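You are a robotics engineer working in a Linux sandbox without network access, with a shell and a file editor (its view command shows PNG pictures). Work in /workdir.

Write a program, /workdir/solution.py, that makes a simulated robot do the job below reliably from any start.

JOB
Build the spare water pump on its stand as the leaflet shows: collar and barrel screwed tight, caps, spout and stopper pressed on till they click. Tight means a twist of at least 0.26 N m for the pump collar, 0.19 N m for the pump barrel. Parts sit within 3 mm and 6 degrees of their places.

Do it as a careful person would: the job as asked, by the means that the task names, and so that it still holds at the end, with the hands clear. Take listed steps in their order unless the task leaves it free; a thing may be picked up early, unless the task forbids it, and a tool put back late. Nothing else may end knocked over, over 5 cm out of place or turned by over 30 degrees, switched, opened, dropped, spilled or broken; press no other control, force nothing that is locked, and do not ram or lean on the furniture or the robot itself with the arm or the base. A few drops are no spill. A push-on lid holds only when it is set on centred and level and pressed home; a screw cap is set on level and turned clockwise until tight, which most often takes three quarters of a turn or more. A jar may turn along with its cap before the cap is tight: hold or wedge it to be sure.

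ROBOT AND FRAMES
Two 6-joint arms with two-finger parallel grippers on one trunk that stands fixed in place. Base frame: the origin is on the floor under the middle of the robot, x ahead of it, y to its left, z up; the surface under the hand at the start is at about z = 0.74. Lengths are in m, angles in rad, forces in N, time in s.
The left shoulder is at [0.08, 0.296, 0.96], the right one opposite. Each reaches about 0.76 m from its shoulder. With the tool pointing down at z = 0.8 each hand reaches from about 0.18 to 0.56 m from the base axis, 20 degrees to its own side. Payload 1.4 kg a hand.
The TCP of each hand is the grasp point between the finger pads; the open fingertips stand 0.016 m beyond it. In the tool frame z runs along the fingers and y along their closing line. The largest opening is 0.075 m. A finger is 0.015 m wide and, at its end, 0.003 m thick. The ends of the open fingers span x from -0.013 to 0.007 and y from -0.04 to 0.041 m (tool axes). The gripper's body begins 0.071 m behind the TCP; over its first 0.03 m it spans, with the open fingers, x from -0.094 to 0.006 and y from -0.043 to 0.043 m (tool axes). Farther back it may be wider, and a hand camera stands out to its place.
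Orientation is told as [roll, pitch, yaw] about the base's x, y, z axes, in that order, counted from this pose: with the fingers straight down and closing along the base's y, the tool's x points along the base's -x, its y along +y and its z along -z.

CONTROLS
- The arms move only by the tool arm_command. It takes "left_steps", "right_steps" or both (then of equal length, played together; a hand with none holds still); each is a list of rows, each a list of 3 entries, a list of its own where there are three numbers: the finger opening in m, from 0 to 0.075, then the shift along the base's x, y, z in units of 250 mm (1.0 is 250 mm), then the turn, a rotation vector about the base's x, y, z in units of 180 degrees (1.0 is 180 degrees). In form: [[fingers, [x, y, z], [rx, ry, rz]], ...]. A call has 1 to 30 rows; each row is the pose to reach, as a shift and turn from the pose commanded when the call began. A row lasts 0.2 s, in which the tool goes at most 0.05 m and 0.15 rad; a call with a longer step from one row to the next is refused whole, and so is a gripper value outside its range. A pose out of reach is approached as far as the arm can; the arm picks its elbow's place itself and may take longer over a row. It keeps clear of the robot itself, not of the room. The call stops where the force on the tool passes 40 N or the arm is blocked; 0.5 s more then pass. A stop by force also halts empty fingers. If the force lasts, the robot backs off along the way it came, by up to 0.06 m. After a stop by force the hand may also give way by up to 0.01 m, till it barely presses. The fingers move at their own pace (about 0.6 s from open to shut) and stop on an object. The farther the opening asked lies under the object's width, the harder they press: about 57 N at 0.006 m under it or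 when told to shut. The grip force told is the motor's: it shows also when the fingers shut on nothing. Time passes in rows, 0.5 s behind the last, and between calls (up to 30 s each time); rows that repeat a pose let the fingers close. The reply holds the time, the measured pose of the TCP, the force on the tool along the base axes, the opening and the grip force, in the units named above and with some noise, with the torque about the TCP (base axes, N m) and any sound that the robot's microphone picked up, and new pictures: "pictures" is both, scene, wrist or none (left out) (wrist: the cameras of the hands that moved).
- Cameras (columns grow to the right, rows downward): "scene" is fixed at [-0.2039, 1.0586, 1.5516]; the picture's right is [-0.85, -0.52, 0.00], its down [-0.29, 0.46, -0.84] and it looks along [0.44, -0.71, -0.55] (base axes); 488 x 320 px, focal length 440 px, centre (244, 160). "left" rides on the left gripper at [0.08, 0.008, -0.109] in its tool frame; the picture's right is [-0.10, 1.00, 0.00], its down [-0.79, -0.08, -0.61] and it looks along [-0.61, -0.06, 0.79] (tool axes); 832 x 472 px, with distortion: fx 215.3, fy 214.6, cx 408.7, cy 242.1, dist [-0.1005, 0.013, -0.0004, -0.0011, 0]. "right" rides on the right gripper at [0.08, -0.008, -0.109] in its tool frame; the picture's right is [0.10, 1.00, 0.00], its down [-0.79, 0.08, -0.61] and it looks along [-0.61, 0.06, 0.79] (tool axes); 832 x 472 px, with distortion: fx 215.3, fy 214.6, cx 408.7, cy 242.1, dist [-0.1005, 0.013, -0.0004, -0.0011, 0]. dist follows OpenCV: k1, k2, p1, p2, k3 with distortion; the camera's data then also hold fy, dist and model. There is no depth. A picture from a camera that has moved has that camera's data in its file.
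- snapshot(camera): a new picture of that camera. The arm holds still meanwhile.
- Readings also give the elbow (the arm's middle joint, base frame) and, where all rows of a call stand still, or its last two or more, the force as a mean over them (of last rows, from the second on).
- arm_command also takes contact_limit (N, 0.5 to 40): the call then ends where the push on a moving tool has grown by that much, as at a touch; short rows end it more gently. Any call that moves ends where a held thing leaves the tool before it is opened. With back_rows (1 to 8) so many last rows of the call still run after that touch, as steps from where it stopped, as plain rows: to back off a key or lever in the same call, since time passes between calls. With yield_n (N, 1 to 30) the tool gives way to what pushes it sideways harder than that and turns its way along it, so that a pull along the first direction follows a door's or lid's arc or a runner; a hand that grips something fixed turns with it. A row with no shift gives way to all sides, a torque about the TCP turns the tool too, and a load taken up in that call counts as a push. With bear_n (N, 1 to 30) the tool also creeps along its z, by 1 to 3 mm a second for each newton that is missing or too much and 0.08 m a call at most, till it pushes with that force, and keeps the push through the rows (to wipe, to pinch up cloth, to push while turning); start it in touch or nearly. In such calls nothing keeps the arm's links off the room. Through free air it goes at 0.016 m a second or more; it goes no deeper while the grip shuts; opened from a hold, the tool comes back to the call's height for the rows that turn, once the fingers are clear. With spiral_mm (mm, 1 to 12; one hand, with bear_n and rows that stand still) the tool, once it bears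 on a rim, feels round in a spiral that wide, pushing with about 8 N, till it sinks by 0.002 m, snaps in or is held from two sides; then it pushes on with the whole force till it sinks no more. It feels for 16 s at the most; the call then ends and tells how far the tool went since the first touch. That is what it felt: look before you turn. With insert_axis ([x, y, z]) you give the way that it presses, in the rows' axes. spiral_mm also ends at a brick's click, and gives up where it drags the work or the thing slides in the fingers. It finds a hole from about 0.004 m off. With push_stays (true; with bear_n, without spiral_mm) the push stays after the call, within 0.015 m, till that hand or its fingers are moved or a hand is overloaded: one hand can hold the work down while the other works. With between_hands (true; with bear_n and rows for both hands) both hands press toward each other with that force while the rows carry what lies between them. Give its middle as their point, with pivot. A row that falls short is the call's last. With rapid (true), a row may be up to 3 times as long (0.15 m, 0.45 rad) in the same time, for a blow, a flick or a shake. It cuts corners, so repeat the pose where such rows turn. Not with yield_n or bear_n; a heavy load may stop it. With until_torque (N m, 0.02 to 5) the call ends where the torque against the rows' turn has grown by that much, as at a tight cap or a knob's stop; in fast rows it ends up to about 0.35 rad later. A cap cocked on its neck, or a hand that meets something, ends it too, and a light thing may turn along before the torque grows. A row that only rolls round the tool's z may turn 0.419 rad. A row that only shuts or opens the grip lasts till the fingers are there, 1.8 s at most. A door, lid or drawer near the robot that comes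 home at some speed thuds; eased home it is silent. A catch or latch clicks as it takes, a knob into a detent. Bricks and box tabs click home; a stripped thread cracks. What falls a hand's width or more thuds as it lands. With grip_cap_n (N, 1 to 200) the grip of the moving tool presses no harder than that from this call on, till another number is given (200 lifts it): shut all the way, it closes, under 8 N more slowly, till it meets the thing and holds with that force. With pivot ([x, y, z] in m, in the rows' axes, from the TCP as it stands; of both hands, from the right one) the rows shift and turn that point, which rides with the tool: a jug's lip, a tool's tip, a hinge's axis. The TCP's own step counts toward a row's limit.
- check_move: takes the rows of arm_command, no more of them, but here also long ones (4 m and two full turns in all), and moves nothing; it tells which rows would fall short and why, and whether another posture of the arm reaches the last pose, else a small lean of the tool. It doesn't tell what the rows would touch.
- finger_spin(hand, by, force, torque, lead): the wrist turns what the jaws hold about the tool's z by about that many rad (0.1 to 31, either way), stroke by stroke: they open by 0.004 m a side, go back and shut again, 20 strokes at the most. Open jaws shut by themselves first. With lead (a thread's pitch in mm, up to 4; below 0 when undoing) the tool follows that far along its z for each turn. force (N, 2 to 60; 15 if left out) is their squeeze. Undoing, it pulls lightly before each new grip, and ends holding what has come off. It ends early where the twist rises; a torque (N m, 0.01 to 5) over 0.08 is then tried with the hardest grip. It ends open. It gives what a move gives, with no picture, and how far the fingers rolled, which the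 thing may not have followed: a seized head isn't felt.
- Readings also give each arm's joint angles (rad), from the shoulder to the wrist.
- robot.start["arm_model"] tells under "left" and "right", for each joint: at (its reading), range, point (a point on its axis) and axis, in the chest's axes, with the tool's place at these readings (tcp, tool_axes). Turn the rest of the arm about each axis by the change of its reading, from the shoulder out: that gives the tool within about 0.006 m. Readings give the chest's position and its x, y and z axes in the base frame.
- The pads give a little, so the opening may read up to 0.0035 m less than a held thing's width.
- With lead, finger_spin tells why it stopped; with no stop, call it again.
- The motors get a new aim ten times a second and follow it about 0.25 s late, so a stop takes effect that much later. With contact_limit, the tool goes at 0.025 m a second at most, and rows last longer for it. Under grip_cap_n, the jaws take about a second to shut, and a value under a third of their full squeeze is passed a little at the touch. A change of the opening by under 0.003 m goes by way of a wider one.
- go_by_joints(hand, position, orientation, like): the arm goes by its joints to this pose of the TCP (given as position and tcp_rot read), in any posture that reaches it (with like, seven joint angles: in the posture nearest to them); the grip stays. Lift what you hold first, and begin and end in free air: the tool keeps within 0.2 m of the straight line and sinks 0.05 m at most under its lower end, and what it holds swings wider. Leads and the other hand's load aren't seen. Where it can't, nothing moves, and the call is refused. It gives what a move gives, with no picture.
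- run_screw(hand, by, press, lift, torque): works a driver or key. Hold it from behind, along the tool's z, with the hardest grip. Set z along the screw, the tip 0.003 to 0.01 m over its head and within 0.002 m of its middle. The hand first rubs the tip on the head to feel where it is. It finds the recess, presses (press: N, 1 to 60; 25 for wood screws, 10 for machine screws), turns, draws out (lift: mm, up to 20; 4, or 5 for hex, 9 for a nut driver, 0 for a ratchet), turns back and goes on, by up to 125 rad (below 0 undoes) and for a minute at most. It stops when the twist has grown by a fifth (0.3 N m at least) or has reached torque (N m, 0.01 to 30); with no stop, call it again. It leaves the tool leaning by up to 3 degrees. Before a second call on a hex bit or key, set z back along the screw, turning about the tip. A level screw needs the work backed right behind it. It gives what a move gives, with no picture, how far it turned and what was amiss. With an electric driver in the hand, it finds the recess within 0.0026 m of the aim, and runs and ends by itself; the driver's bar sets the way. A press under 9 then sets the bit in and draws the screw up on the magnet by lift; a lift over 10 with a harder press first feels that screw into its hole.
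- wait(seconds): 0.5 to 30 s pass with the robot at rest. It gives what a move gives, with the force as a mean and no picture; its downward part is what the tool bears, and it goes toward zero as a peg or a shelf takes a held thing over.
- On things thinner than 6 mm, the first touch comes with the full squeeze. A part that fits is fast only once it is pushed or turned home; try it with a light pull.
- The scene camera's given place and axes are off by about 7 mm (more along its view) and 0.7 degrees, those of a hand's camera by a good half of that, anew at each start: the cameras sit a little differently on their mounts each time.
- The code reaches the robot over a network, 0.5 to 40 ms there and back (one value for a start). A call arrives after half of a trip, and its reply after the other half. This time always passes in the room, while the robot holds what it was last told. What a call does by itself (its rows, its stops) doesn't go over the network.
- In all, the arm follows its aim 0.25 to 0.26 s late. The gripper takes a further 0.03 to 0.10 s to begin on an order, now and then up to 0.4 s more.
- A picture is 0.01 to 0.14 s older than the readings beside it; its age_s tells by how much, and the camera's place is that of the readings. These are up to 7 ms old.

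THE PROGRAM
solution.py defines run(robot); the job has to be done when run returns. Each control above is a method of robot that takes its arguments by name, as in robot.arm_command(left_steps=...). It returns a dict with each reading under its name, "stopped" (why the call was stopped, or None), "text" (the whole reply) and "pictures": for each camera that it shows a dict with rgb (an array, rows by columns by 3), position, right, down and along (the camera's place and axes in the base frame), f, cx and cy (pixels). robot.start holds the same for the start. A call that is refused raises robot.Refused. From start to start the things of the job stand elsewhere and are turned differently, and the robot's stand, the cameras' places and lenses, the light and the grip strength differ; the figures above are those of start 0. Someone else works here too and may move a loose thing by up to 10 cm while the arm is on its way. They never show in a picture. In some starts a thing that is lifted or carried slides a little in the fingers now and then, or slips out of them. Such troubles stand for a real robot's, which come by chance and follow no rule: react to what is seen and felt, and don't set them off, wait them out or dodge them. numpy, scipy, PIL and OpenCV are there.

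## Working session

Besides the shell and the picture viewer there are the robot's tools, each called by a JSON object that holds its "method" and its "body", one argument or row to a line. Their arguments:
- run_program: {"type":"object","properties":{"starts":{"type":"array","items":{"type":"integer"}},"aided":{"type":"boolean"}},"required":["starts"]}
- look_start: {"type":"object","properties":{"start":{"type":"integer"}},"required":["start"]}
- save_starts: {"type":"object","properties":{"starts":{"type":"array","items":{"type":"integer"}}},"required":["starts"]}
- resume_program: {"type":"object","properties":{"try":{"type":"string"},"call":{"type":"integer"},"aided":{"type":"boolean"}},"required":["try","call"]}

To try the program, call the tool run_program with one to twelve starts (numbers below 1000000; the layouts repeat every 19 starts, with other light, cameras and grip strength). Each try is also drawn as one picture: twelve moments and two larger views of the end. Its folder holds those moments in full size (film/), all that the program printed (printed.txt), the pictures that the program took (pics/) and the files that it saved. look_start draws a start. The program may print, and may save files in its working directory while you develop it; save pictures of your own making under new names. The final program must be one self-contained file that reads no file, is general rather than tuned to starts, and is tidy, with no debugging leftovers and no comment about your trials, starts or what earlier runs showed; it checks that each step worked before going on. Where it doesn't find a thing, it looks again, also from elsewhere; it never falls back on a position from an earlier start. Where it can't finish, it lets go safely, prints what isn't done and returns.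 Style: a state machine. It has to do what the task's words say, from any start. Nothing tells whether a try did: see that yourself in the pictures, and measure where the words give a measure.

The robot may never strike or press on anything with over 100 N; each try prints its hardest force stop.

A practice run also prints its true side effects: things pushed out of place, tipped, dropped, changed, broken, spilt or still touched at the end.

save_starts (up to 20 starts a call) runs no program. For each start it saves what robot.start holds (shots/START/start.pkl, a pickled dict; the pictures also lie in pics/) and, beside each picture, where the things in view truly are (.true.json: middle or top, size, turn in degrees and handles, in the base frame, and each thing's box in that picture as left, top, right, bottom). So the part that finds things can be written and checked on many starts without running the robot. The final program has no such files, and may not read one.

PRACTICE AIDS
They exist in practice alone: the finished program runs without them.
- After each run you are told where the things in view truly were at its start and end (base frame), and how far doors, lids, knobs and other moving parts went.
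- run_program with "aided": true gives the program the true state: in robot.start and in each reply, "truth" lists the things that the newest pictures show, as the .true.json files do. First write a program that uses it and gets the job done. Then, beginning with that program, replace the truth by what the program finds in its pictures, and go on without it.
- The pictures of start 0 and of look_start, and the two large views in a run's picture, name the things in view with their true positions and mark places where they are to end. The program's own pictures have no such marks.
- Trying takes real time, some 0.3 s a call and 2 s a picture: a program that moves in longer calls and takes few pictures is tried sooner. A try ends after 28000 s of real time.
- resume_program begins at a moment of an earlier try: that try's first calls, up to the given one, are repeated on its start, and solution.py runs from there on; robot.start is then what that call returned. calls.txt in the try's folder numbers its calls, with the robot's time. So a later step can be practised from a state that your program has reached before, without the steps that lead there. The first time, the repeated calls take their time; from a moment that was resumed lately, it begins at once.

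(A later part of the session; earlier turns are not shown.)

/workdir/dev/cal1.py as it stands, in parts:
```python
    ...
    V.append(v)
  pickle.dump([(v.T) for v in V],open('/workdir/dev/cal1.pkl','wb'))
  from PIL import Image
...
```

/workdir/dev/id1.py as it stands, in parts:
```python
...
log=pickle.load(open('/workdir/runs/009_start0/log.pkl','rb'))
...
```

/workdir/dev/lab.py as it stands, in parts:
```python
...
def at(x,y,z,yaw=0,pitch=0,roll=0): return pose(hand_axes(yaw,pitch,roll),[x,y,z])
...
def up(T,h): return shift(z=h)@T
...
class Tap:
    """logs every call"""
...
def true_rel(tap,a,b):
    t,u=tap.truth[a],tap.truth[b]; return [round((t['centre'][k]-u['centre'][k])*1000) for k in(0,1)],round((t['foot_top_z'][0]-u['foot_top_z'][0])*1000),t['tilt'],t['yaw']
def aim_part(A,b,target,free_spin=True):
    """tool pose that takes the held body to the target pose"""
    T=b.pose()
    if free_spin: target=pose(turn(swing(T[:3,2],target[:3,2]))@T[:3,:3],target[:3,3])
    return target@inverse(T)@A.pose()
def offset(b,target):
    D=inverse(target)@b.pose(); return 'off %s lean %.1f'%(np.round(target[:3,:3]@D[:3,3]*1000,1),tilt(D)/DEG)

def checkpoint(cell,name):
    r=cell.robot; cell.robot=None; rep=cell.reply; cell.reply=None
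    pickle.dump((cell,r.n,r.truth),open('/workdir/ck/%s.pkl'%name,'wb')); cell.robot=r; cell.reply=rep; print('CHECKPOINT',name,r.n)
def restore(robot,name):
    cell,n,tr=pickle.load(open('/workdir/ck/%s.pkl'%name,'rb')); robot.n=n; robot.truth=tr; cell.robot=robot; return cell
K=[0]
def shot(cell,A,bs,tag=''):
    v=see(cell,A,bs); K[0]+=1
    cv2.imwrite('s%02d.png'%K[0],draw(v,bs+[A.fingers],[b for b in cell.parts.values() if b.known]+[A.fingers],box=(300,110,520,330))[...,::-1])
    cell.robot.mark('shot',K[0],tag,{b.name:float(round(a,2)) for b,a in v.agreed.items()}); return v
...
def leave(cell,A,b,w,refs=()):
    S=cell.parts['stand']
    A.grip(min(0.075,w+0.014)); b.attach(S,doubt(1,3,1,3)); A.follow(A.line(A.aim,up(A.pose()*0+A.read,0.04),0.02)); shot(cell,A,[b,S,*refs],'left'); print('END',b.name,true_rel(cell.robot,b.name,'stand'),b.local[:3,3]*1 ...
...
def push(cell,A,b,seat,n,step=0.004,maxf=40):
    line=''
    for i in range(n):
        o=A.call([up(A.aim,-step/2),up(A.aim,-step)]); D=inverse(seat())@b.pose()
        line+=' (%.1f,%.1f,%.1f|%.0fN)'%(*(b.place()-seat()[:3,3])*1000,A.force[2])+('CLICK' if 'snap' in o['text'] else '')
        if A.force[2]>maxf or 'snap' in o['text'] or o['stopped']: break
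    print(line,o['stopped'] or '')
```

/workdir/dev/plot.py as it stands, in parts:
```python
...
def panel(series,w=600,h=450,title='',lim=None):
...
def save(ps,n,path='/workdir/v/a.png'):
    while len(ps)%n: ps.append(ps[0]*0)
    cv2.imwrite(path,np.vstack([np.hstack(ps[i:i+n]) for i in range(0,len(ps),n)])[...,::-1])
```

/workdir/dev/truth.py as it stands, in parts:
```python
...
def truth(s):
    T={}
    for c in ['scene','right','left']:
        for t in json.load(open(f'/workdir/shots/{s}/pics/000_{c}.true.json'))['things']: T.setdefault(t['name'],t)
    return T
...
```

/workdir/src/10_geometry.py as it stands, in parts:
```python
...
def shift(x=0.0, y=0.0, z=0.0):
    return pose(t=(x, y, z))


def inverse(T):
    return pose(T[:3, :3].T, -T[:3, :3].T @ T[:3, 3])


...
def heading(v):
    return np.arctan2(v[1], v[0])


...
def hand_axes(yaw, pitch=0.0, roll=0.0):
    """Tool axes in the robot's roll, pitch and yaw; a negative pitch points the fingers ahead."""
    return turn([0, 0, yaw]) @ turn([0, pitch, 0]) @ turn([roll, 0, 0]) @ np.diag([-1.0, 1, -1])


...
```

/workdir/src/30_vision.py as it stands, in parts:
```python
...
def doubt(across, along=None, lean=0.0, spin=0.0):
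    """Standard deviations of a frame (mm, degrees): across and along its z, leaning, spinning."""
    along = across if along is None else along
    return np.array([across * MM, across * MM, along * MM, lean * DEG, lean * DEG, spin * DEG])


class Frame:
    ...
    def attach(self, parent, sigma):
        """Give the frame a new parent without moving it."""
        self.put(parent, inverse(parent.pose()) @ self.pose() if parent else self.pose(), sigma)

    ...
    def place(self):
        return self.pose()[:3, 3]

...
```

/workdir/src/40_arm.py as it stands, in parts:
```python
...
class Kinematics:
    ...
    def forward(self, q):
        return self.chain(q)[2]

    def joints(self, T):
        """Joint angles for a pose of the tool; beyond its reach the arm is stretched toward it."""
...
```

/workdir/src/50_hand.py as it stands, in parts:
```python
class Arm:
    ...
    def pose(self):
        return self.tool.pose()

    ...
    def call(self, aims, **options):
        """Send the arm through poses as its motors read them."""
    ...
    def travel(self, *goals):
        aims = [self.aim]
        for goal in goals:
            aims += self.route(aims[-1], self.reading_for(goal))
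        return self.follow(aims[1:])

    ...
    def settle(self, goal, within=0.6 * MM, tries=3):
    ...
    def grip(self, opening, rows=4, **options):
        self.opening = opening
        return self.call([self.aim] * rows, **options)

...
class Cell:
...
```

{"method": "resume_program", "body": {
  "try": "020_start0",
  "call": 348,
  "aided": true
}}

```text
start 0: the program ran to its end; ended at 747 s after 74 calls; force stops 0; side effects: none; picture: runs/021_start0/film.png
truly, at the start (base frame, m): pump stand middle [0.428, 0.158, 0.794], turned -179.0 degrees; neck seal middle [0.293, 0.393, 0.754], turned 64.0 degrees; dip tube middle [0.223, 0.268, 0.791], turned 111.0 degrees; valve pin middle [0.248, 0.33, 0.758], turned 155.0 degrees; coil spring middle [0.269, 0.205, 0.766], turned -142.0 degrees; pump bellows middle [0.275, 0.085, 0.769], turned -76.0 degrees; pump plunger middle [0.336, 0.032, 0.769], turned 179.0 degrees; pump collar middle [0.475, 0.396, 0.766], turned -108.0 degrees; valve cap middle [0.292, 0.143, 0.76], turned 155.0 degrees; pump barrel middle [0.403, -0.029, 0.774], turned -94.0 degrees; push cap middle [0.324, -0.077, 0.758], turned -34.0 degrees; pump spout middle [0.308, -0.141, 0.784], turned -90.0 degrees; vent stopper middle [0.217, 0.069, 0.761], turned 55.0 degrees; pump board middle [0.342, 0.099, 0.759], turned -90.0 degrees; pump leaflet middle [0.665, 0.138, 0.873], turned -90.0 degrees
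truly, at the end (base frame, m): pump stand middle [0.428, 0.157, 0.794], turned -178.0 degrees; pump plunger middle [0.429, 0.157, 0.899], turned -159.0 degrees; pump collar middle [0.427, 0.156, 0.843], turned -23.0 degrees; pump barrel middle [0.428, 0.157, 0.871], turned -71.0 degrees; push cap middle [0.429, 0.157, 0.918], turned 23.0 degrees; pump spout middle [0.4, 0.088, 0.879], turned -21.0 degrees; vent stopper middle [0.217, 0.069, 0.761], turned 55.0 degrees; pump board middle [0.342, 0.099, 0.759], turned -90.0 degrees; pump leaflet middle [0.665, 0.138, 0.873], turned -90.0 degrees
pick push cap gap 0.0418 45.5 None local [ 7.0312  0.5284 19.0655]
push cap off [-0.   0.6  0.4] lean 0.2 ([-1, 2], 176, 2, 23.0)
 (0.0,0.4,4.3|-0N) (0.1,0.4,1.1|1N) (0.4,0.9,-1.2|0N) (0.3,0.3,-2.8|1N) (1.2,-0.1,-3.5|4N) (0.8,1.0,-9.1|2N) (1.1,0.3,-10.0|5N) (1.5,-0.2,-10.6|7N) (2.0,0.1,-11.0|10N) (1.3,-0.1,-11.8|11N)CLICK 
END push cap ([1, 0], 160, 0, 23.0) [ -0.1917  -0.5585 153.8186]
([1, 0], 130, 0, -160.0)
CHECKPOINT c5 382
gap 0.0088
[-1.2 -0.1 -0.8] [ 0.3405 -0.1495  0.7916]; [-0.2  0.8 -2.2] [ 0.3403 -0.1497  0.7952]; [-0.5 -0.6 -1.8] [ 0.3402 -0.1489  0.8007]; [ 0.1 -0.1 -2. ] [ 0.3387 -0.15    0.8049]; [-0.1 -0.2 -2.1] [ 0.3388 -0.1503  0.8091]; [-0.2  0.6 -1.8] [ 0.3397 -0.15    0.8146]; [ 0.8  0.3 -1.5] [ 0.3397 -0.1502  0.8197]; [-0.5 -0.4 -1.4] [ 0.3389 -0.1504  0.824 ]; {'name': 'pump spout', 'centre': [0.304, -0.144, 0.902], 'size': [0.016, 0.085, 0.065], 'yaw': -90.0, 'tilt': 1, 'foot_top_z': [0.869, 0.935]} [[ 0.0001  0.9999  0.0113  0.3403]
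 [-0.9999 -0.0001  0.0139 -0.1446]
 [ 0.0139 -0.0113  0.9998  0.8684]
 [ 0.      0.      0.      1.    ]]
off [-0.8 -0.1  4.2] lean 0.2
 (-0.7,-1.0,0.6|1N) (-0.9,0.4,-2.9|-1N) (-0.6,0.2,-2.9|1N) (-0.3,1.1,-3.5|2N) (-0.3,0.4,-8.0|2N) (-0.6,1.0,-10.9|0N) (-0.3,1.3,-13.3|2N) (0.2,0.7,-14.4|4N)CLICK 
END spout ([-28, -69], 98, 0, -21.0) [16.4211 36.054  94.4993]
{'name': 'pump spout', 'centre': [0.4, 0.088, 0.879], 'size': [0.016, 0.085, 0.065], 'yaw': -21.0, 'tilt': 0, 'foot_top_z': [0.847, 0.912]} {'name': 'pump collar', 'centre': [0.427, 0.156, 0.843], 'size': [0.057, 0.093, 0.034], 'yaw': -23.0, 'tilt': 0, 'foot_top_z': [0.826, 0.86]} [[ 1.     -0.0001  0.0006 -0.001 ]
 [ 0.0001  0.9999 -0.0102 -0.0394]
 [-0.0006  0.0102  0.9999  0.0178]
 [ 0.      0.      0.      1.    ]]
CHECKPOINT c6 422
```

```bash
cd /workdir/runs/021_start0; grep '^##' tap.txt; python3 - <<'E'
import cv2,glob,numpy as np
f=sorted(glob.glob('s[0-9]*.png')); ims=[cv2.resize(cv2.imread(x),(440,440)) for x in f]
while len(ims)%4: ims.append(ims[0]*0)
cv2.imwrite('/workdir/v/a.png',np.vstack([np.hstack(ims[i:i+4]) for i in range(0,len(ims),4)]))
E
```

```text
## bring push cap
## shot 1 held {'left fingers': 0.7, 'push cap': 0.85}
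## shot 2 over {'left fingers': 0.67, 'stand': 0.38, 'collar': 0.89, 'barrel': 0.94, 'plunger': 0.82, 'push cap': 0.71}
## shot 3 hover {'left fingers': 0.65, 'stand': 0.4, 'collar': 0.93, 'barrel': 0.9, 'push cap': 0.71}
## shot 4 left {'left fingers': 0.62, 'stand': 0.39, 'collar': 0.9, 'barrel': 0.92, 'push cap': 0.3}
## shot 5 spout {'right fingers': 0.7, 'spout': 0.86}
## shot 6 spout {'right fingers': 0.69, 'spout': 0.96}
## shot 7 spout {'right fingers': 0.75, 'spout': 0.89}
## shot 8 held {'right fingers': 0.74, 'spout': 0.91}
## shot 9 near {'right fingers': 0.69, 'stand': 0.79, 'spout': 0.92, 'collar': 0.9, 'barrel': 0.98}
## shot 10 hover {'right fingers': 0.62, 'stand': 0.75, 'spout': 0.72, 'barrel': 0.89}
## shot 11 hover {'right fingers': 0.63, 'stand': 0.76, 'spout': 0.68, 'barrel': 0.87}
## shot 12 left {'right fingers': 0.68, 'stand': 0.76, 'spout': 0.7, 'collar': 0.89, 'barrel': 0.94}
```

View /workdir/v/a.png

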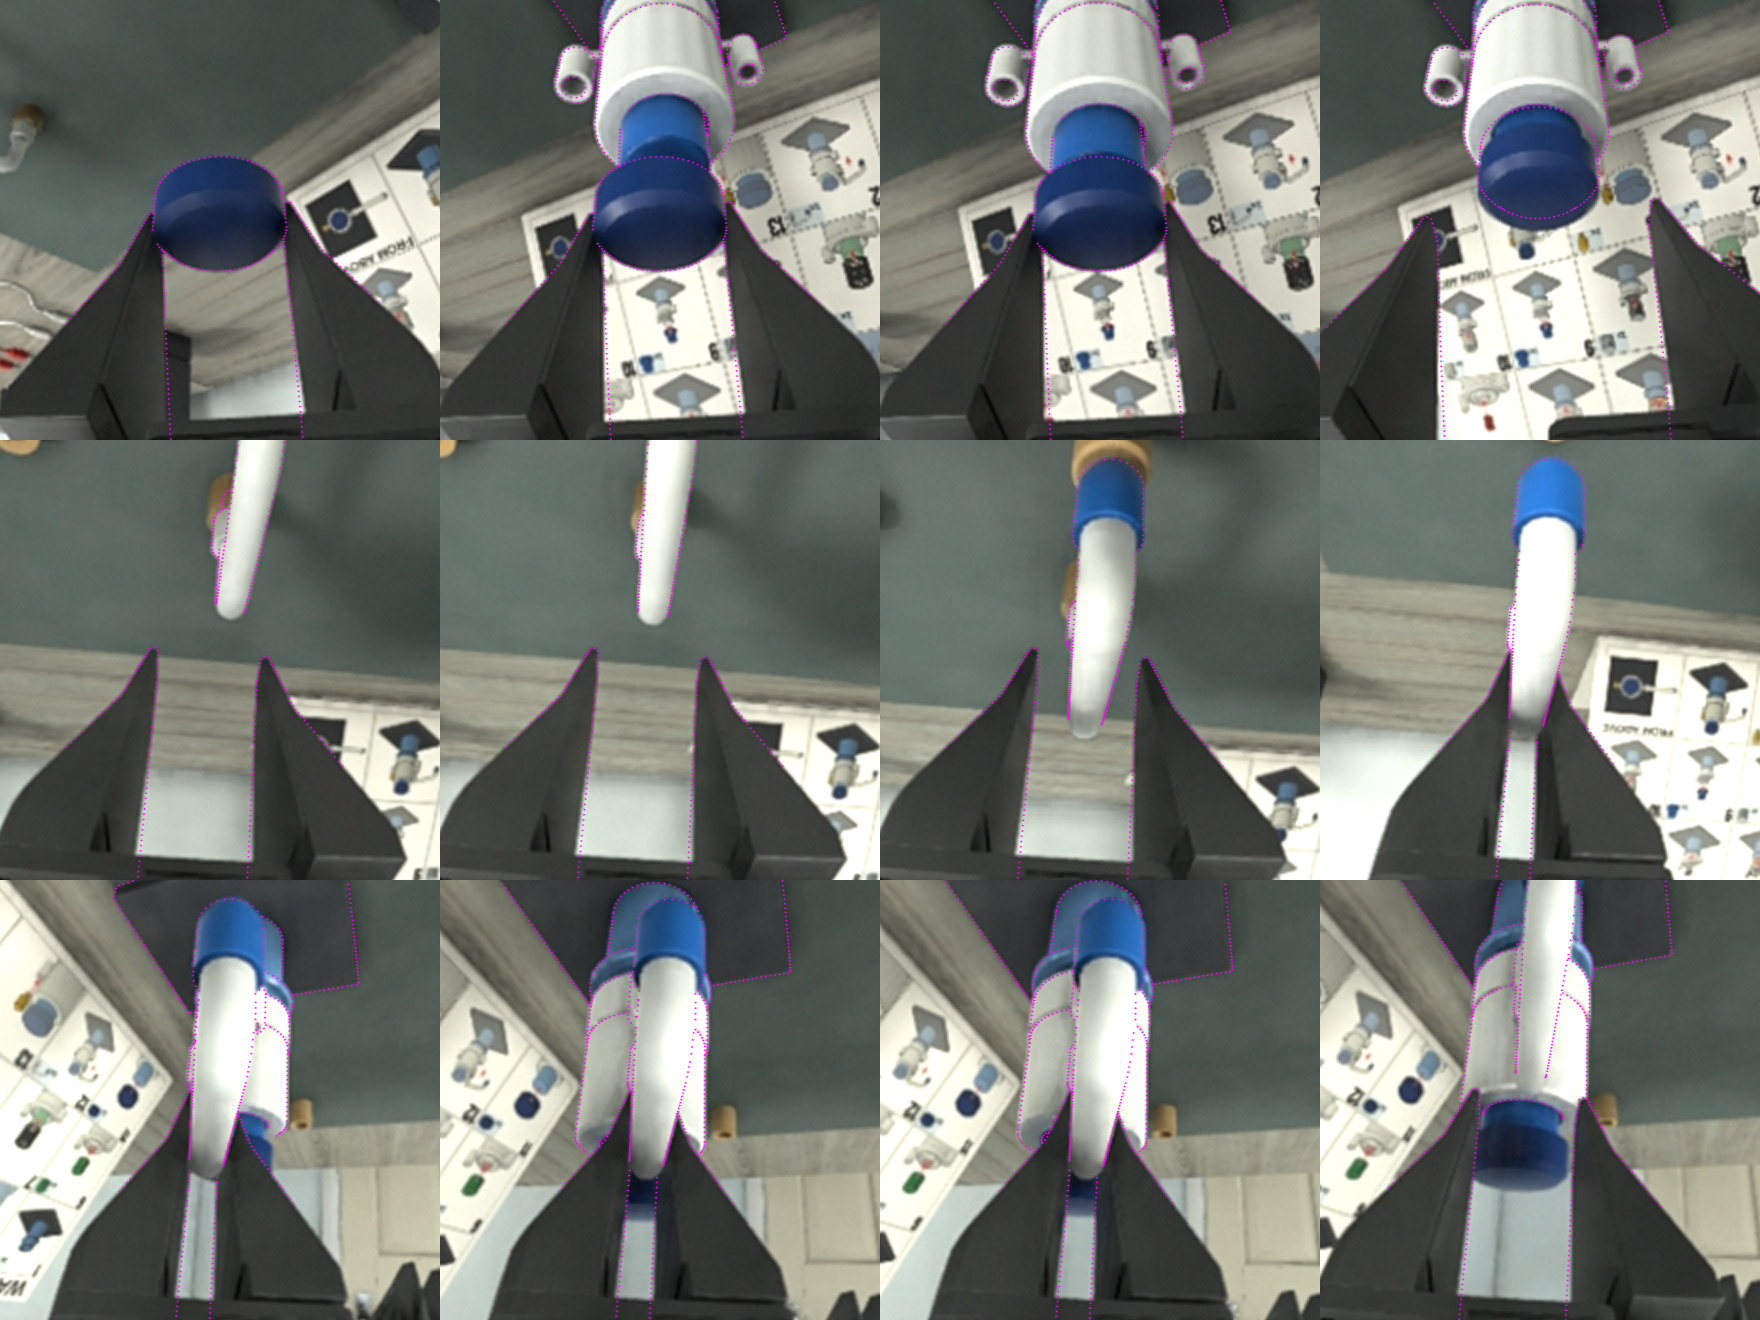

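```bash
cd /workdir; cat > solution.py <<'E'
import sys; sys.path.insert(0,'/workdir/dev')
from lab import *
def run(robot):
    robot=Tap(robot); cell=restore(robot,'c6'); L,R=cell.arms['left'],cell.arms['right']; P=cell.parts; S=P['stand']; A=L; C=P['collar']
    P['push cap'].put(S,shift(z=0.160),doubt(0.5,0.3,0.2,0)); P['spout'].put(C,shift(0,-0.04,0.021),doubt(0.3,0.3,0.2,3))
    R.travel(at(0.28,-0.42,0.95,0,0))
    b=P['stopper']; G=lambda:pose(t=b.place())@pose(hand_axes(-np.pi/2,-0.6),[0,0.004,0.025])
    A.opening=0.035
    A.travel(up(shift(0.04,0.05)@G(),0.13),up(G(),0.1),up(G(),0.03)); shot(cell,A,[b],'stopper'); A.settle(up(G(),0.03),tries=1); shot(cell,A,[b],'stopper'); A.settle(G()); shot(cell,A,[b],'stopper')
    o=A.grip(0,rows=7,grip_cap_n=50); b.attach(A.tool,doubt(1,1,2,2)); print('gap',A.gap)
    A.travel(up(A.pose(),0.12)); shot(cell,A,[b],'held'); print(robot.truth['stopper'],b.pose())
    seat=lambda:C.pose()@shift(0,0.0384,0.0336)
    H=lambda T:pose(t=T[:3,3])@pose(hand_axes(heading(-C.pose()[:3,1]),-0.6))@pose(t=-b.local[:3,3])
    A.travel(at(0.3,0.3,0.9,-1.57,-0.6),H(seat()@shift(0,0.05,0.03))); shot(cell,A,[b,S,C,P['barrel']],'near')
    A.travel(aim_part(A,b,up(seat(),0.015))); 
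    for k in range(2):
        A.settle(aim_part(A,b,up(seat(),0.005)),tries=2); shot(cell,A,[b,S,C,P['barrel']],'hover')
    print(offset(b,seat()),true_rel(robot,'stopper','stand'),(seat()[:3,3]-S.place())*1000)
    checkpoint(cell,'c7')
    for dx in (-0.0035,0.0025,0.0015):
        A.settle(aim_part(A,b,seat()@shift(dx,0,0.004)),tries=3); print('try',offset(b,seat()))
        push(cell,A,b,seat,4,step=0.003,maxf=6); shot(cell,A,[b,S,C,P['barrel']],'in'); print(true_rel(robot,'stopper','stand'))
        if (b.place()-seat()[:3,3])[2]<-0.002: break
        A.call([up(A.aim,0.014)]*2)
    push(cell,A,b,seat,16,step=0.004,maxf=30); leave(cell,A,b,0.02,[C,P['barrel']]); print(robot.truth['stopper'],robot.truth['collar'])
    A.travel(up(A.pose(),0.03))
E
```

```text
(no output)
```

{"method": "resume_program", "body": {
  "try": "021_start0",
  "call": 422,
  "aided": true
}}

```text
start 0: the program ran to its end; ended at 844 s after 66 calls; force stops 0; side effects: none; picture: runs/022_start0/film.png
truly, at the start (base frame, m): pump stand middle [0.428, 0.158, 0.794], turned -179.0 degrees; neck seal middle [0.293, 0.393, 0.754], turned 64.0 degrees; dip tube middle [0.223, 0.268, 0.791], turned 111.0 degrees; valve pin middle [0.248, 0.33, 0.758], turned 155.0 degrees; coil spring middle [0.269, 0.205, 0.766], turned -142.0 degrees; pump bellows middle [0.275, 0.085, 0.769], turned -76.0 degrees; pump plunger middle [0.336, 0.032, 0.769], turned 179.0 degrees; pump collar middle [0.475, 0.396, 0.766], turned -108.0 degrees; valve cap middle [0.292, 0.143, 0.76], turned 155.0 degrees; pump barrel middle [0.403, -0.029, 0.774], turned -94.0 degrees; push cap middle [0.324, -0.077, 0.758], turned -34.0 degrees; pump spout middle [0.308, -0.141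, 0.784], turned -90.0 degrees; vent stopper middle [0.217, 0.069, 0.761], turned 55.0 degrees; pump board middle [0.342, 0.099, 0.759], turned -90.0 degrees; pump leaflet middle [0.665, 0.138, 0.873], turned -90.0 degrees
truly, at the end (base frame, m): pump stand middle [0.428, 0.157, 0.794], turned -178.0 degrees; pump plunger middle [0.429, 0.157, 0.899], turned -159.0 degrees; pump collar middle [0.427, 0.155, 0.843], turned -22.0 degrees; pump barrel middle [0.428, 0.157, 0.871], turned -71.0 degrees; push cap middle [0.429, 0.157, 0.918], turned 23.0 degrees; pump spout middle [0.4, 0.088, 0.879], turned -21.0 degrees; vent stopper middle [0.522, 0.217, 0.747], turned 78.0 degrees; pump board middle [0.342, 0.098, 0.759], turned -90.0 degrees; pump leaflet middle [0.665, 0.138, 0.873], turned -90.0 degrees; white lead middle [0.444, -0.49, 0.743]; white plug middle [0.535, -0.454, 0.747], turned -90.0 degrees; white plug middle [0.535, -0.526, 0.747], turned -90.0 degrees; red plug middle [0.54, -0.644, 0.747], turned -90.0 degrees; loudspeaker middle [0.663, -0.45, 0.816], turned -90.0 degrees
gap 0.012
{'name': 'vent stopper', 'centre': [0.212, 0.073, 0.874], 'size': [0.014, 0.014, 0.024], 'yaw': 53.0, 'tilt': 1, 'foot_top_z': [0.862, 0.886]} [[ 0.5708 -0.8211  0.0047  0.2114]
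 [ 0.8211  0.5707 -0.0068  0.0723]
 [ 0.0029  0.0077  1.      0.8623]
 [ 0.      0.      0.      1.    ]]
off [-0.7  0.6  4.4] lean 0.4 ([14, 38], 115, 1, 33.0) [ 14.0449  35.5224 110.8059]
CHECKPOINT c7 442
try off [-3.6  0.9  3.7] lean 0.1
 (-3.1,0.9,3.6|1N) (-2.6,1.1,2.8|2N) (-2.5,0.8,2.2|2N) (-1.2,0.8,-0.1|2N) 
([13, 39], 111, 1, 33.0)
try off [ 2.3 -0.3  4. ] lean 0.4
 (2.7,-0.5,3.7|2N) (3.1,-0.3,3.0|2N) (3.1,-0.0,0.6|2N) (3.3,-0.2,-0.2|5N) 
([18, 38], 111, 1, 33.0)
try off [ 1.2 -0.2  4.6] lean 0.0
 (1.7,-0.5,4.4|1N) (2.0,-0.6,3.6|2N) (2.2,-0.9,1.8|4N) (2.5,-0.4,0.1|3N) 
([17, 38], 111, 1, 33.0)
 (1.9,-0.3,2.7|1N) (2.3,-0.6,1.7|2N) (2.5,-0.4,1.2|2N) (3.2,-0.4,-0.4|5N) (3.3,-0.6,-0.6|7N) (3.3,-0.9,-0.7|9N) (3.3,-0.9,-1.1|9N) (3.3,-1.1,-1.3|12N) (3.3,-1.3,-1.4|14N) (3.5,-1.8,-1.5|16N) (3.6,-1.9,-1.6|17N) (3.7,-2.0,-1.9|17N) (3.4,-2.4,-2.1|19N) (3.5,-2.4,-2.4|20N) (3.5,-2.2,-2.7|22N) (3.6,-2.4,-2.7|22N) 
END stopper ([126, 60], 5, 88, 93.0) [-26.8547 -30.3862 103.7663]
{'name': 'vent stopper', 'centre': [0.554, 0.217, 0.764], 'size': [0.014, 0.014, 0.024], 'yaw': 93.0, 'tilt': 88, 'foot_top_z': [0.754, 0.774]} {'name': 'pump collar', 'centre': [0.427, 0.155, 0.843], 'size': [0.057, 0.093, 0.034], 'yaw': -22.0, 'tilt': 0, 'foot_top_z': [0.826, 0.86]}
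```

```bash
cd /workdir/runs/022_start0; grep '^##' tap.txt; python3 - <<'E'
import cv2,glob,numpy as np
f=sorted(glob.glob('s[0-9]*.png'))[2:8]; ims=[cv2.imread(x)[90:570,90:570] for x in f]
while len(ims)%3: ims.append(ims[0]*0)
cv2.imwrite('/workdir/v/a.png',np.vstack([np.hstack(ims[i:i+3]) for i in range(0,len(ims),3)]))
E
```

```text
## shot 1 stopper {'left fingers': 0.65, 'stopper': 0.93}
## shot 2 stopper {'left fingers': 0.69, 'stopper': 0.87}
## shot 3 stopper {'left fingers': 0.7, 'stopper': 0.87}
## shot 4 held {'left fingers': 0.68, 'stopper': 0.57}
## shot 5 near {'left fingers': 0.59, 'collar': 0.97, 'barrel': 0.9, 'stopper': 0.78}
## shot 6 hover {'left fingers': 0.45, 'collar': 0.94, 'barrel': 0.9, 'stopper': 0.58}
## shot 7 hover {'left fingers': 0.45, 'collar': 0.95, 'barrel': 0.89, 'stopper': 0.56}
## shot 8 in {'left fingers': 0.47, 'collar': 0.92, 'barrel': 0.89, 'stopper': 0.56}
## shot 9 in {'left fingers': 0.45, 'collar': 0.94, 'barrel': 0.9, 'stopper': 0.58}
## shot 10 in {'left fingers': 0.46, 'collar': 0.97, 'barrel': 0.9, 'stopper': 0.58}
## shot 11 left {'left fingers': 0.63, 'collar': 0.97, 'barrel': 0.94}
```

View /workdir/v/a.png

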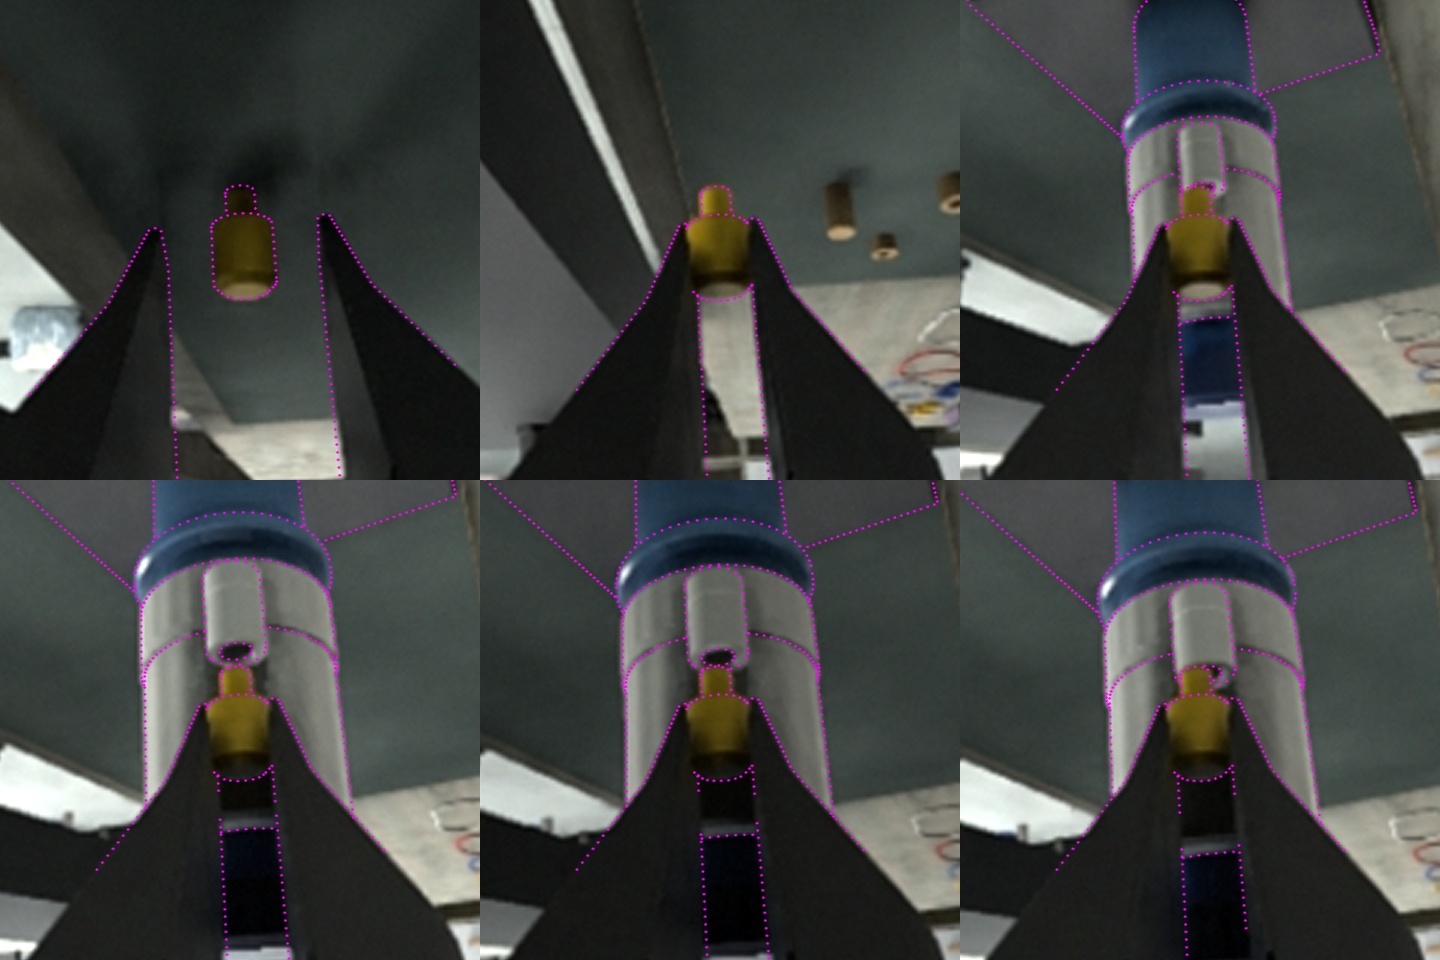

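```bash
cd /workdir; cat > solution.py <<'E'
import sys; sys.path.insert(0,'/workdir/dev')
from lab import *
def run(robot):
    robot=Tap(robot); cell=restore(robot,'c7'); L,R=cell.arms['left'],cell.arms['right']; P=cell.parts; S=P['stand']; A=L; C=P['collar']
    b=P['stopper']; seat=lambda:C.pose()@shift(0,0.0384,0.0336)
    for n in('stopper','stand','collar','barrel'): print(n,P[n].place(),robot.truth[n]['centre'],robot.truth[n]['foot_top_z'])
    A.settle(aim_part(A,b,seat()@shift(0.002,0,0.004)),tries=3); print('try',offset(b,seat()))
    push(cell,A,b,seat,4,step=0.003,maxf=3); shot(cell,A,[b,S,C,P['barrel']],'in'); print(true_rel(robot,'stopper','stand'))
    o=A.call([A.aim]*3,bear_n=12,spiral_mm=6,insert_axis=[0,0,-1]); print(o['text'][-420:]); A.aim=A.read
    shot(cell,A,[b,S,C,P['barrel']],'in'); print(true_rel(robot,'stopper','stand'),offset(b,seat()))
    push(cell,A,b,seat,10,step=0.004,maxf=20); shot(cell,A,[b,S,C,P['barrel']],'in'); print(true_rel(robot,'stopper','stand'),offset(b,seat()))
E
```

```text
(no output)
```

{"method": "resume_program", "body": {
  "try": "022_start0",
  "call": 442,
  "aided": true
}}

```text
start 0: the program ran to its end; ended at 816 s after 14 calls; force stops 0; side effects: pump vent is still touched; pump barrel is still touched; picture: runs/023_start0/film.png
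truly, at the start (base frame, m): pump stand middle [0.428, 0.158, 0.794], turned -179.0 degrees; neck seal middle [0.293, 0.393, 0.754], turned 64.0 degrees; dip tube middle [0.223, 0.268, 0.791], turned 111.0 degrees; valve pin middle [0.248, 0.33, 0.758], turned 155.0 degrees; coil spring middle [0.269, 0.205, 0.766], turned -142.0 degrees; pump bellows middle [0.275, 0.085, 0.769], turned -76.0 degrees; pump plunger middle [0.336, 0.032, 0.769], turned 179.0 degrees; pump collar middle [0.475, 0.396, 0.766], turned -108.0 degrees; valve cap middle [0.292, 0.143, 0.76], turned 155.0 degrees; pump barrel middle [0.403, -0.029, 0.774], turned -94.0 degrees; push cap middle [0.324, -0.077, 0.758], turned -34.0 degrees; pump spout middle [0.308, -0.141, 0.784], turned -90.0 degrees; vent stopper middle [0.217, 0.069, 0.761], turned 55.0 degrees; pump board middle [0.342, 0.099, 0.759], turned -90.0 degrees; pump leaflet middle [0.665, 0.138, 0.873], turned -90.0 degrees
truly, at the end (base frame, m): pump stand middle [0.428, 0.157, 0.794], turned -178.0 degrees; pump plunger middle [0.429, 0.157, 0.899], turned -159.0 degrees; pump collar middle [0.427, 0.155, 0.843], turned -23.0 degrees; pump barrel middle [0.428, 0.157, 0.871], turned -71.0 degrees; push cap middle [0.429, 0.157, 0.918], turned 23.0 degrees; pump spout middle [0.4, 0.088, 0.879], turned -21.0 degrees; vent stopper middle [0.448, 0.193, 0.871], turned 34.0 degrees; pump board middle [0.342, 0.098, 0.759], turned -90.0 degrees; pump leaflet middle [0.665, 0.138, 0.873], turned -90.0 degrees; white lead middle [0.444, -0.49, 0.743]; white plug middle [0.535, -0.454, 0.747], turned -90.0 degrees; white plug middle [0.535, -0.526, 0.747], turned -90.0 degrees; red plug middle [0.54, -0.644, 0.747],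 turned -90.0 degrees; loudspeaker middle [0.663, -0.45, 0.816], turned -90.0 degrees
stopper [0.4417 0.194  0.8642] [0.442, 0.195, 0.876] [0.864, 0.888]
stand [0.4284 0.1579 0.749 ] [0.428, 0.157, 0.794] [0.749, 0.839]
collar [0.4285 0.1579 0.8259] [0.427, 0.156, 0.843] [0.826, 0.86]
barrel [0.4284 0.1579 0.8465] [0.428, 0.157, 0.871] [0.846, 0.896]
try off [ 1.7 -1.   3.9] lean 0.2
 (2.4,0.0,3.4|2N) (2.5,-1.2,3.2|1N) (3.0,-1.1,1.9|4N) 
([17, 37], 113, 1, 33.0)
02, -0.03]
right_finger_gap: 0.0337
right_gripper_force: 0.0
right_joint angles: [-0.4, 0.141, 0.0, 1.799, 1.265, 1.559, -0.37]
right_elbow: [0.1119, -0.3217, 1.2191]
left joints allow a turn about the tool's z of: [0.175, -4.014]
the left tool went since the first touch: [0.0018, -0.0008, -0.0004]
chest position: [-0.0003, -0.0001, 0.9601]
chest axes: [[1.0, 0.0, 0.0002], [0.0, 1.0, -0.0001], [-0.0002, 0.0001, 1.0]]
([20, 36], 110, 5, 34.0) off [ 5.6 -2.7 -1.3] lean 4.6
 (5.7,-3.0,-1.7|14N) (5.8,-3.0,-1.9|17N) (5.6,-3.1,-1.9|17N) (5.7,-3.2,-2.2|18N) (5.9,-3.2,-2.5|21N) 
([20, 36], 109, 5, 34.0) off [ 5.5 -2.8 -2. ] lean 4.7
```

```bash
cd /workdir; cat dev/id1.py dev/id2.py dev/plot.py | cut -c1-220; cat > solution.py <<'E'
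import sys; sys.path.insert(0,'/workdir/dev')
from lab import *
def run(robot):
    cell=Cell(robot); L,R=cell.arms['left'],cell.arms['right']; out={}
    R.travel(at(0.28,-0.42,0.95,0,0))
    for tag,A,T in (('a',L,at(0.36,0.1,0.965,-0.9,-0.5)),('b',L,at(0.42,0.38,0.90,0.3,-0.1))):
        A.travel(T); K=A.kinematics; q0=K.joints(A.aim); log=[]
        ramp=[0.003*k for k in list(range(0,11))+list(range(9,-11,-1))+list(range(-9,6))]
        for d in ramp:
            A.call([K.forward(q0+d*np.array([1,1,-1,1.5,1.5,1.5]))]); log.append((d,*(K.joints(A.read)-q0),*A.force))
        out[tag]=np.array(log)
    pickle.dump(out,open('ramp.pkl','wb'))
E
```

```text
from kin import *
import pickle
np.set_printoptions(precision=1,suppress=True,linewidth=250)
log=pickle.load(open('/workdir/runs/009_start0/log.pkl','rb'))
def jacob(side,q):
    p,R=fk(side,q);J=[]
    for e in np.eye(6):
        p2,R2=fk(side,q+1e-6*e);J.append(np.r_[p2-p,logm(R2@R.T)]/1e-6)
    return np.array(J).T
for l in log:
    o=l['o'];l['q']=ik('left',o['left_position'],rpy(o['left_tcp_rot']));l['qr']=np.delete(o['left_joint angles'],2)
    l['tau']=jacob('left',l['q']).T@np.r_[o['left_contact_force'],o['left_wrist_torque']]
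q0=log[0]['qc']
for j in range(6):
    L=[l for l in log if l['tag']==j]
    print('joint',j);print(' cmd ',np.array([l['qc'][j]-q0[j] for l in L])*1000);print(' got ',np.array([l['q'][j]-q0[j] for l in L])*1000);print(' rd  ',np.array([l['qr'][j]-q0[j] for l in L])*1000);print(' tau*10',np.a
for l in log:
    if l['tag']=='wait': print((l['q']-q0)*1000)
L=[l for l in log if l['tag']=='rand']
for a,b in list(zip(L,L[1:]))[:25]: print(np.sign(b['q']-a['q']),(b['qc']-b['q'])*1000,b['tau']*10,(b['q']-b['qr'])*1000)
E=np.array([l['qc']-l['q'] for l in log]);T=np.array([l['tau'] for l in log])
for j in range(6):
    k=np.polyfit(E[:,j],T[:,j],1);print(j,k.tolist(),np.std(T[:,j]-np.polyval(k,E[:,j])))
from kin import *
from plot import *
import pickle
np.set_printoptions(precision=1,suppress=True,linewidth=250)
ps=[]
for s in (0,1):
  log=pickle.load(open(f'/workdir/runs/010_start{s}/log.pkl','rb'))
  for l in log: l['q']=np.delete(l['o']['left_joint angles'],2)
  q0=log[0]['qc']
  L=[l for l in log if l['tag']=='ramp'];C=np.array([l['qc']-q0 for l in L])*1000;Q=np.array([l['q']-q0 for l in L])*1000
  for j in range(6): ps.append(panel([(C[a:b,j],Q[a:b,j]) for a,b in((0,41),(40,95),(94,999))],450,400,f's{s} J{j+1}'))
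  for t in('plain','wiggle'):
    E=np.array([l['qc']-l['q'] for l in log if l['tag']==t])*1000;print(s,t,E.mean(0),E.std(0))
    E=np.array([fk('left',l['qc'])[0]-l['o']['left_position'] for l in log if l['tag']==t])*1000;print('   tcp',E.mean(0),E.std(0))
save(ps,4)
import numpy as np,cv2
def panel(series,w=600,h=450,title='',lim=None):
    im=np.full((h,w,3),255,np.uint8);X=np.concatenate([s[0] for s in series]);Y=np.concatenate([s[1] for s in series])
    x0,x1,y0,y1=lim or (X.min(),X.max(),Y.min(),Y.max());cols=[(220,0,0),(0,140,0),(0,0,230),(200,140,0),(150,0,150),(0,160,160),(90,90,90)]
    f=lambda x,y:(int(40+(x-x0)/(x1-x0+1e-12)*(w-50)),int(h-25-(y-y0)/(y1-y0+1e-12)*(h-50)))
    for t in np.linspace(0,1,6):
        x=x0+t*(x1-x0);y=y0+t*(y1-y0);cv2.line(im,f(x,y0),f(x,y1),(225,)*3);cv2.line(im,f(x0,y),f(x1,y),(225,)*3)
        cv2.putText(im,'%.3g'%x,(f(x,y0)[0]-12,h-8),0,0.4,(0,0,0));cv2.putText(im,'%.3g'%y,(0,f(x0,y)[1]),0,0.4,(0,0,0))
    for k,s in enumerate(series):
        P=[f(a,b) for a,b in zip(s[0],s[1])]
        for p in P: cv2.circle(im,p,2,cols[k%7],-1)
        if len(s)<3:
            for a,b in zip(P,P[1:]): cv2.line(im,a,b,cols[k%7])
    cv2.putText(im,title,(50,16),0,0.55,(0,0,0));return im
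def save(ps,n,path='/workdir/v/a.png'):
    while len(ps)%n: ps.append(ps[0]*0)
    cv2.imwrite(path,np.vstack([np.hstack(ps[i:i+n]) for i in range(0,len(ps),n)])[...,::-1])
```

{"method": "run_program", "body": {
  "starts": [0,2]
}}

```text
start 0: the program ran to its end; ended at 74 s after 95 calls; force stops 0; side effects: none; picture: runs/024_start0/film.png
truly, at the start (base frame, m): pump stand middle [0.428, 0.158, 0.794], turned -179.0 degrees; neck seal middle [0.293, 0.393, 0.754], turned 64.0 degrees; dip tube middle [0.223, 0.268, 0.791], turned 111.0 degrees; valve pin middle [0.248, 0.33, 0.758], turned 155.0 degrees; coil spring middle [0.269, 0.205, 0.766], turned -142.0 degrees; pump bellows middle [0.275, 0.085, 0.769], turned -76.0 degrees; pump plunger middle [0.336, 0.032, 0.769], turned 179.0 degrees; pump collar middle [0.475, 0.396, 0.766], turned -108.0 degrees; valve cap middle [0.292, 0.143, 0.76], turned 155.0 degrees; pump barrel middle [0.403, -0.029, 0.774], turned -94.0 degrees; push cap middle [0.324, -0.077, 0.758], turned -34.0 degrees; pump spout middle [0.308, -0.141, 0.784], turned -90.0 degrees; vent stopper middle [0.217, 0.069, 0.761], turned 55.0 degrees; pump board middle [0.342, 0.099, 0.759], turned -90.0 degrees; pump leaflet middle [0.665, 0.138, 0.873], turned -90.0 degrees
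truly, at the end (base frame, m): pump stand middle [0.428, 0.158, 0.794], turned -179.0 degrees; neck seal middle [0.293, 0.393, 0.754], turned 64.0 degrees; dip tube middle [0.223, 0.268, 0.791], turned 111.0 degrees; valve pin middle [0.248, 0.33, 0.758], turned 155.0 degrees; coil spring middle [0.269, 0.205, 0.766], turned -142.0 degrees; pump bellows middle [0.275, 0.085, 0.769], turned -76.0 degrees; pump plunger middle [0.336, 0.032, 0.769], turned 179.0 degrees; pump collar middle [0.475, 0.396, 0.766], turned -108.0 degrees; valve cap middle [0.292, 0.143, 0.76], turned 155.0 degrees; pump barrel middle [0.403, -0.029, 0.774], turned -94.0 degrees; push cap middle [0.324, -0.077, 0.758], turned -34.0 degrees; pump spout middle [0.308, -0.141, 0.784], turned -90.0 degrees; vent stopper middle [0.217, 0.069, 0.761], turned 55.0 degrees; white lead middle [0.444, -0.49, 0.743]; white plug middle [0.535, -0.454, 0.747], turned -90.0 degrees; pump board middle [0.342, 0.099, 0.759], turned -90.0 degrees

start 2: the program ran to its end; ended at 74 s after 95 calls; force stops 0; side effects: none; picture: runs/024_start2/film.png
truly, at the start (base frame, m): pump stand middle [0.348, 0.017, 0.794], turned -21.0 degrees; neck seal middle [0.195, -0.007, 0.754], turned -174.0 degrees; dip tube middle [0.405, 0.309, 0.791], turned 26.0 degrees; valve pin middle [0.329, 0.41, 0.758], turned -82.0 degrees; coil spring middle [0.236, 0.422, 0.766], turned -148.0 degrees; pump bellows middle [0.621, -0.131, 0.76], turned 168.0 degrees; pump plunger middle [0.398, -0.166, 0.769], turned 46.0 degrees; pump collar middle [0.232, 0.16, 0.766], turned -103.0 degrees; valve cap middle [0.365, 0.24, 0.76], turned -122.0 degrees; pump barrel middle [0.23, -0.279,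 0.774], turned -158.0 degrees; push cap middle [0.252, 0.24, 0.758], turned 5.0 degrees; pump spout middle [0.292, -0.155, 0.784], turned -91.0 degrees; vent stopper middle [0.471, -0.252, 0.761], turned 60.0 degrees; pump board middle [0.33, 0.084, 0.759], turned -91.0 degrees; pump leaflet middle [0.649, 0.172, 0.873], turned -101.0 degrees; white lead middle [0.444, -0.49, 0.743]
truly, at the end (base frame, m): pump stand middle [0.348, 0.017, 0.794], turned -21.0 degrees; neck seal middle [0.195, -0.007, 0.754], turned -174.0 degrees; dip tube middle [0.405, 0.309, 0.791], turned 26.0 degrees; valve pin middle [0.329, 0.41, 0.758], turned -82.0 degrees; coil spring middle [0.236, 0.422, 0.766], turned -148.0 degrees; pump plunger middle [0.398, -0.166, 0.769], turned 46.0 degrees; pump collar middle [0.232, 0.16, 0.766], turned -103.0 degrees; valve cap middle [0.365, 0.24, 0.76], turned -122.0 degrees; pump barrel middle [0.23, -0.279, 0.774], turned -158.0 degrees; push cap middle [0.252, 0.24, 0.758], turned 5.0 degrees; pump spout middle [0.292, -0.155, 0.784], turned -91.0 degrees; vent stopper middle [0.471, -0.252, 0.761], turned 60.0 degrees; white lead middle [0.444, -0.49, 0.743]; pump leaflet middle [0.649, 0.172, 0.873], turned -101.0 degrees; white plug middle [0.535, -0.454, 0.747], turned -90.0 degrees; white plug middle [0.535, -0.526, 0.747], turned -90.0 degrees
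```

```bash
cd /workdir/dev; cat > t9.py <<'E'
from plot import *
import pickle
ps=[]
W=np.array([1,1,-1,1.5,1.5,1.5])
for j in range(6):
    S=[]
    for s in (0,2):
        o=pickle.load(open(f'/workdir/runs/024_start{s}/ramp.pkl','rb'))
        for t in 'ab': S.append((o[t][:,0]*W[j]*1000,(o[t][:,0]*W[j]-o[t][:,1+j])*1000))
    ps.append(panel(S,520,420,f'J{j+1} cmd-q vs cmd'))
save(ps,3)
E
python3 t9.py
```

```text
(no output)
```

View /workdir/v/a.png

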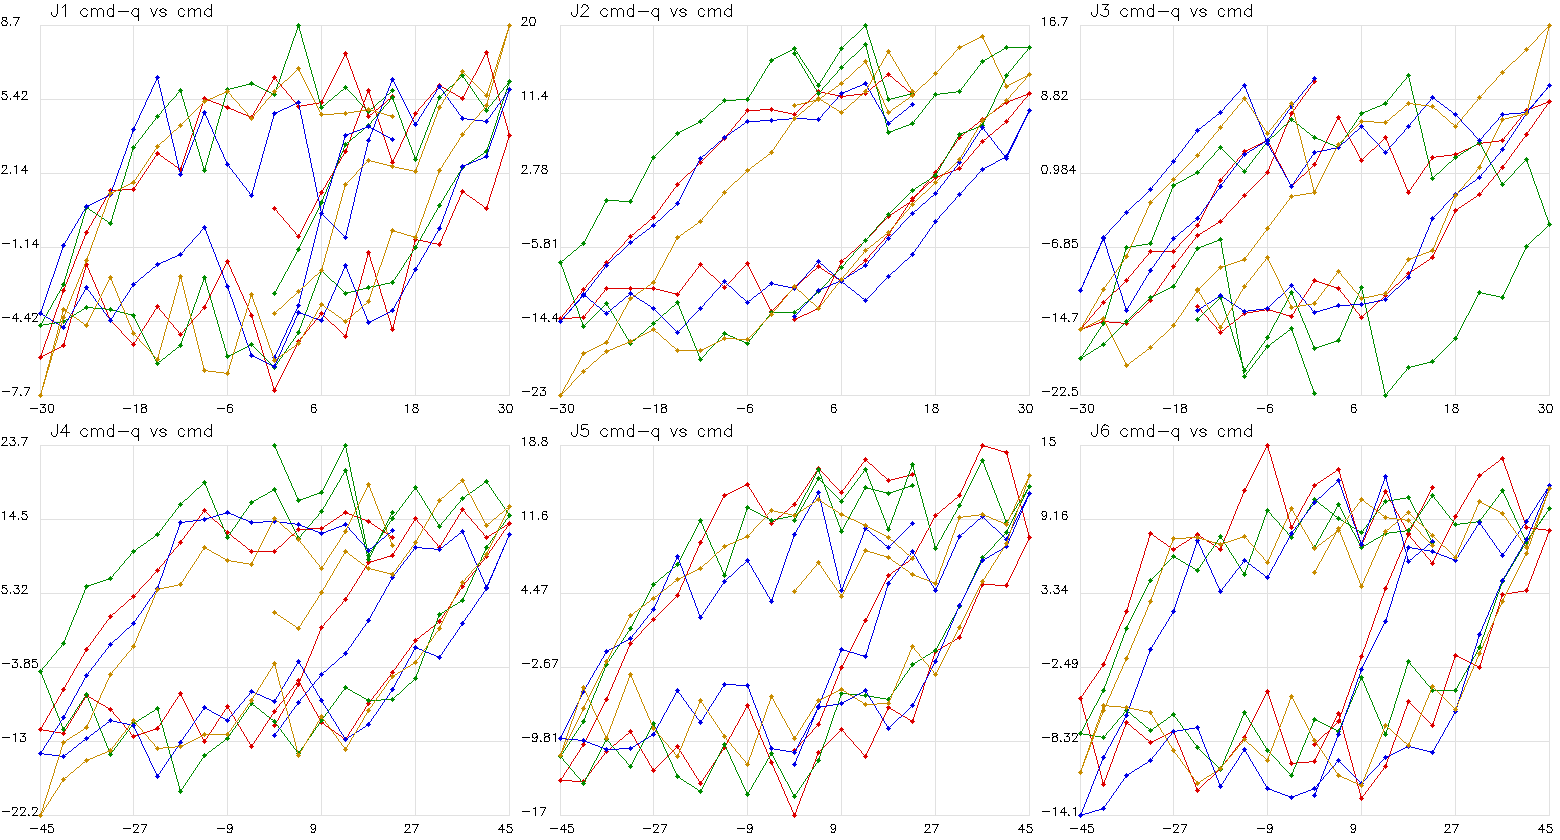

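```bash
cd /workdir; cat > solution.py <<'E'
import sys; sys.path.insert(0,'/workdir/dev')
from lab import *
BAND=np.array([5,12,-10,12,10,9])*1e-3
def run(robot):
    robot=Tap(robot); cell=restore(robot,'c7'); L,R=cell.arms['left'],cell.arms['right']; P=cell.parts; S=P['stand']; A=L; C=P['collar']
    b=P['stopper']; seat=lambda:C.pose()@shift(0,0.0384-0.0019,0.0336); K=A.kinematics
    rng=np.random.default_rng(0)
    def rel(): return np.round((inverse(seat())@b.pose())[:3,3]*1000,1)
    for amp in (0,1.0,1.5):
      for dx,dy in ((0,0),(1,0),(-1,0),(0,1),(0,-1),(2,0),(-2,0),(0,2),(0,-2)):
        A.settle(aim_part(A,b,seat()@shift(dx*MM,dy*MM,0.004)),tries=2); r0=rel(); a0=A.aim
        rows=[]
        for i in range(20):
            q=K.joints(up(a0,-min(0.011,0.0008*(i+1))))
            s=np.array([(-1)**((i+1)//2)]+[(-1)**(i//2)]*3+[(-1)**((i+1)//2),(-1)**(i//2)])
            rows.append(K.forward(q+amp*BAND*s*min(1,(20-i)/6)))
        o=A.call(rows+[up(a0,-0.011)]); r1=rel()
        print(amp,(dx,dy),r0,r1,'IN' if r1[2]<-2.5 else '--',A.force[2],'snap' in o['text'])
        if 'snap' in o['text']: return
        A.call([up(a0,-0.003),up(a0,0.004),up(a0,0.008)])
E
```

```text
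(no output)
```

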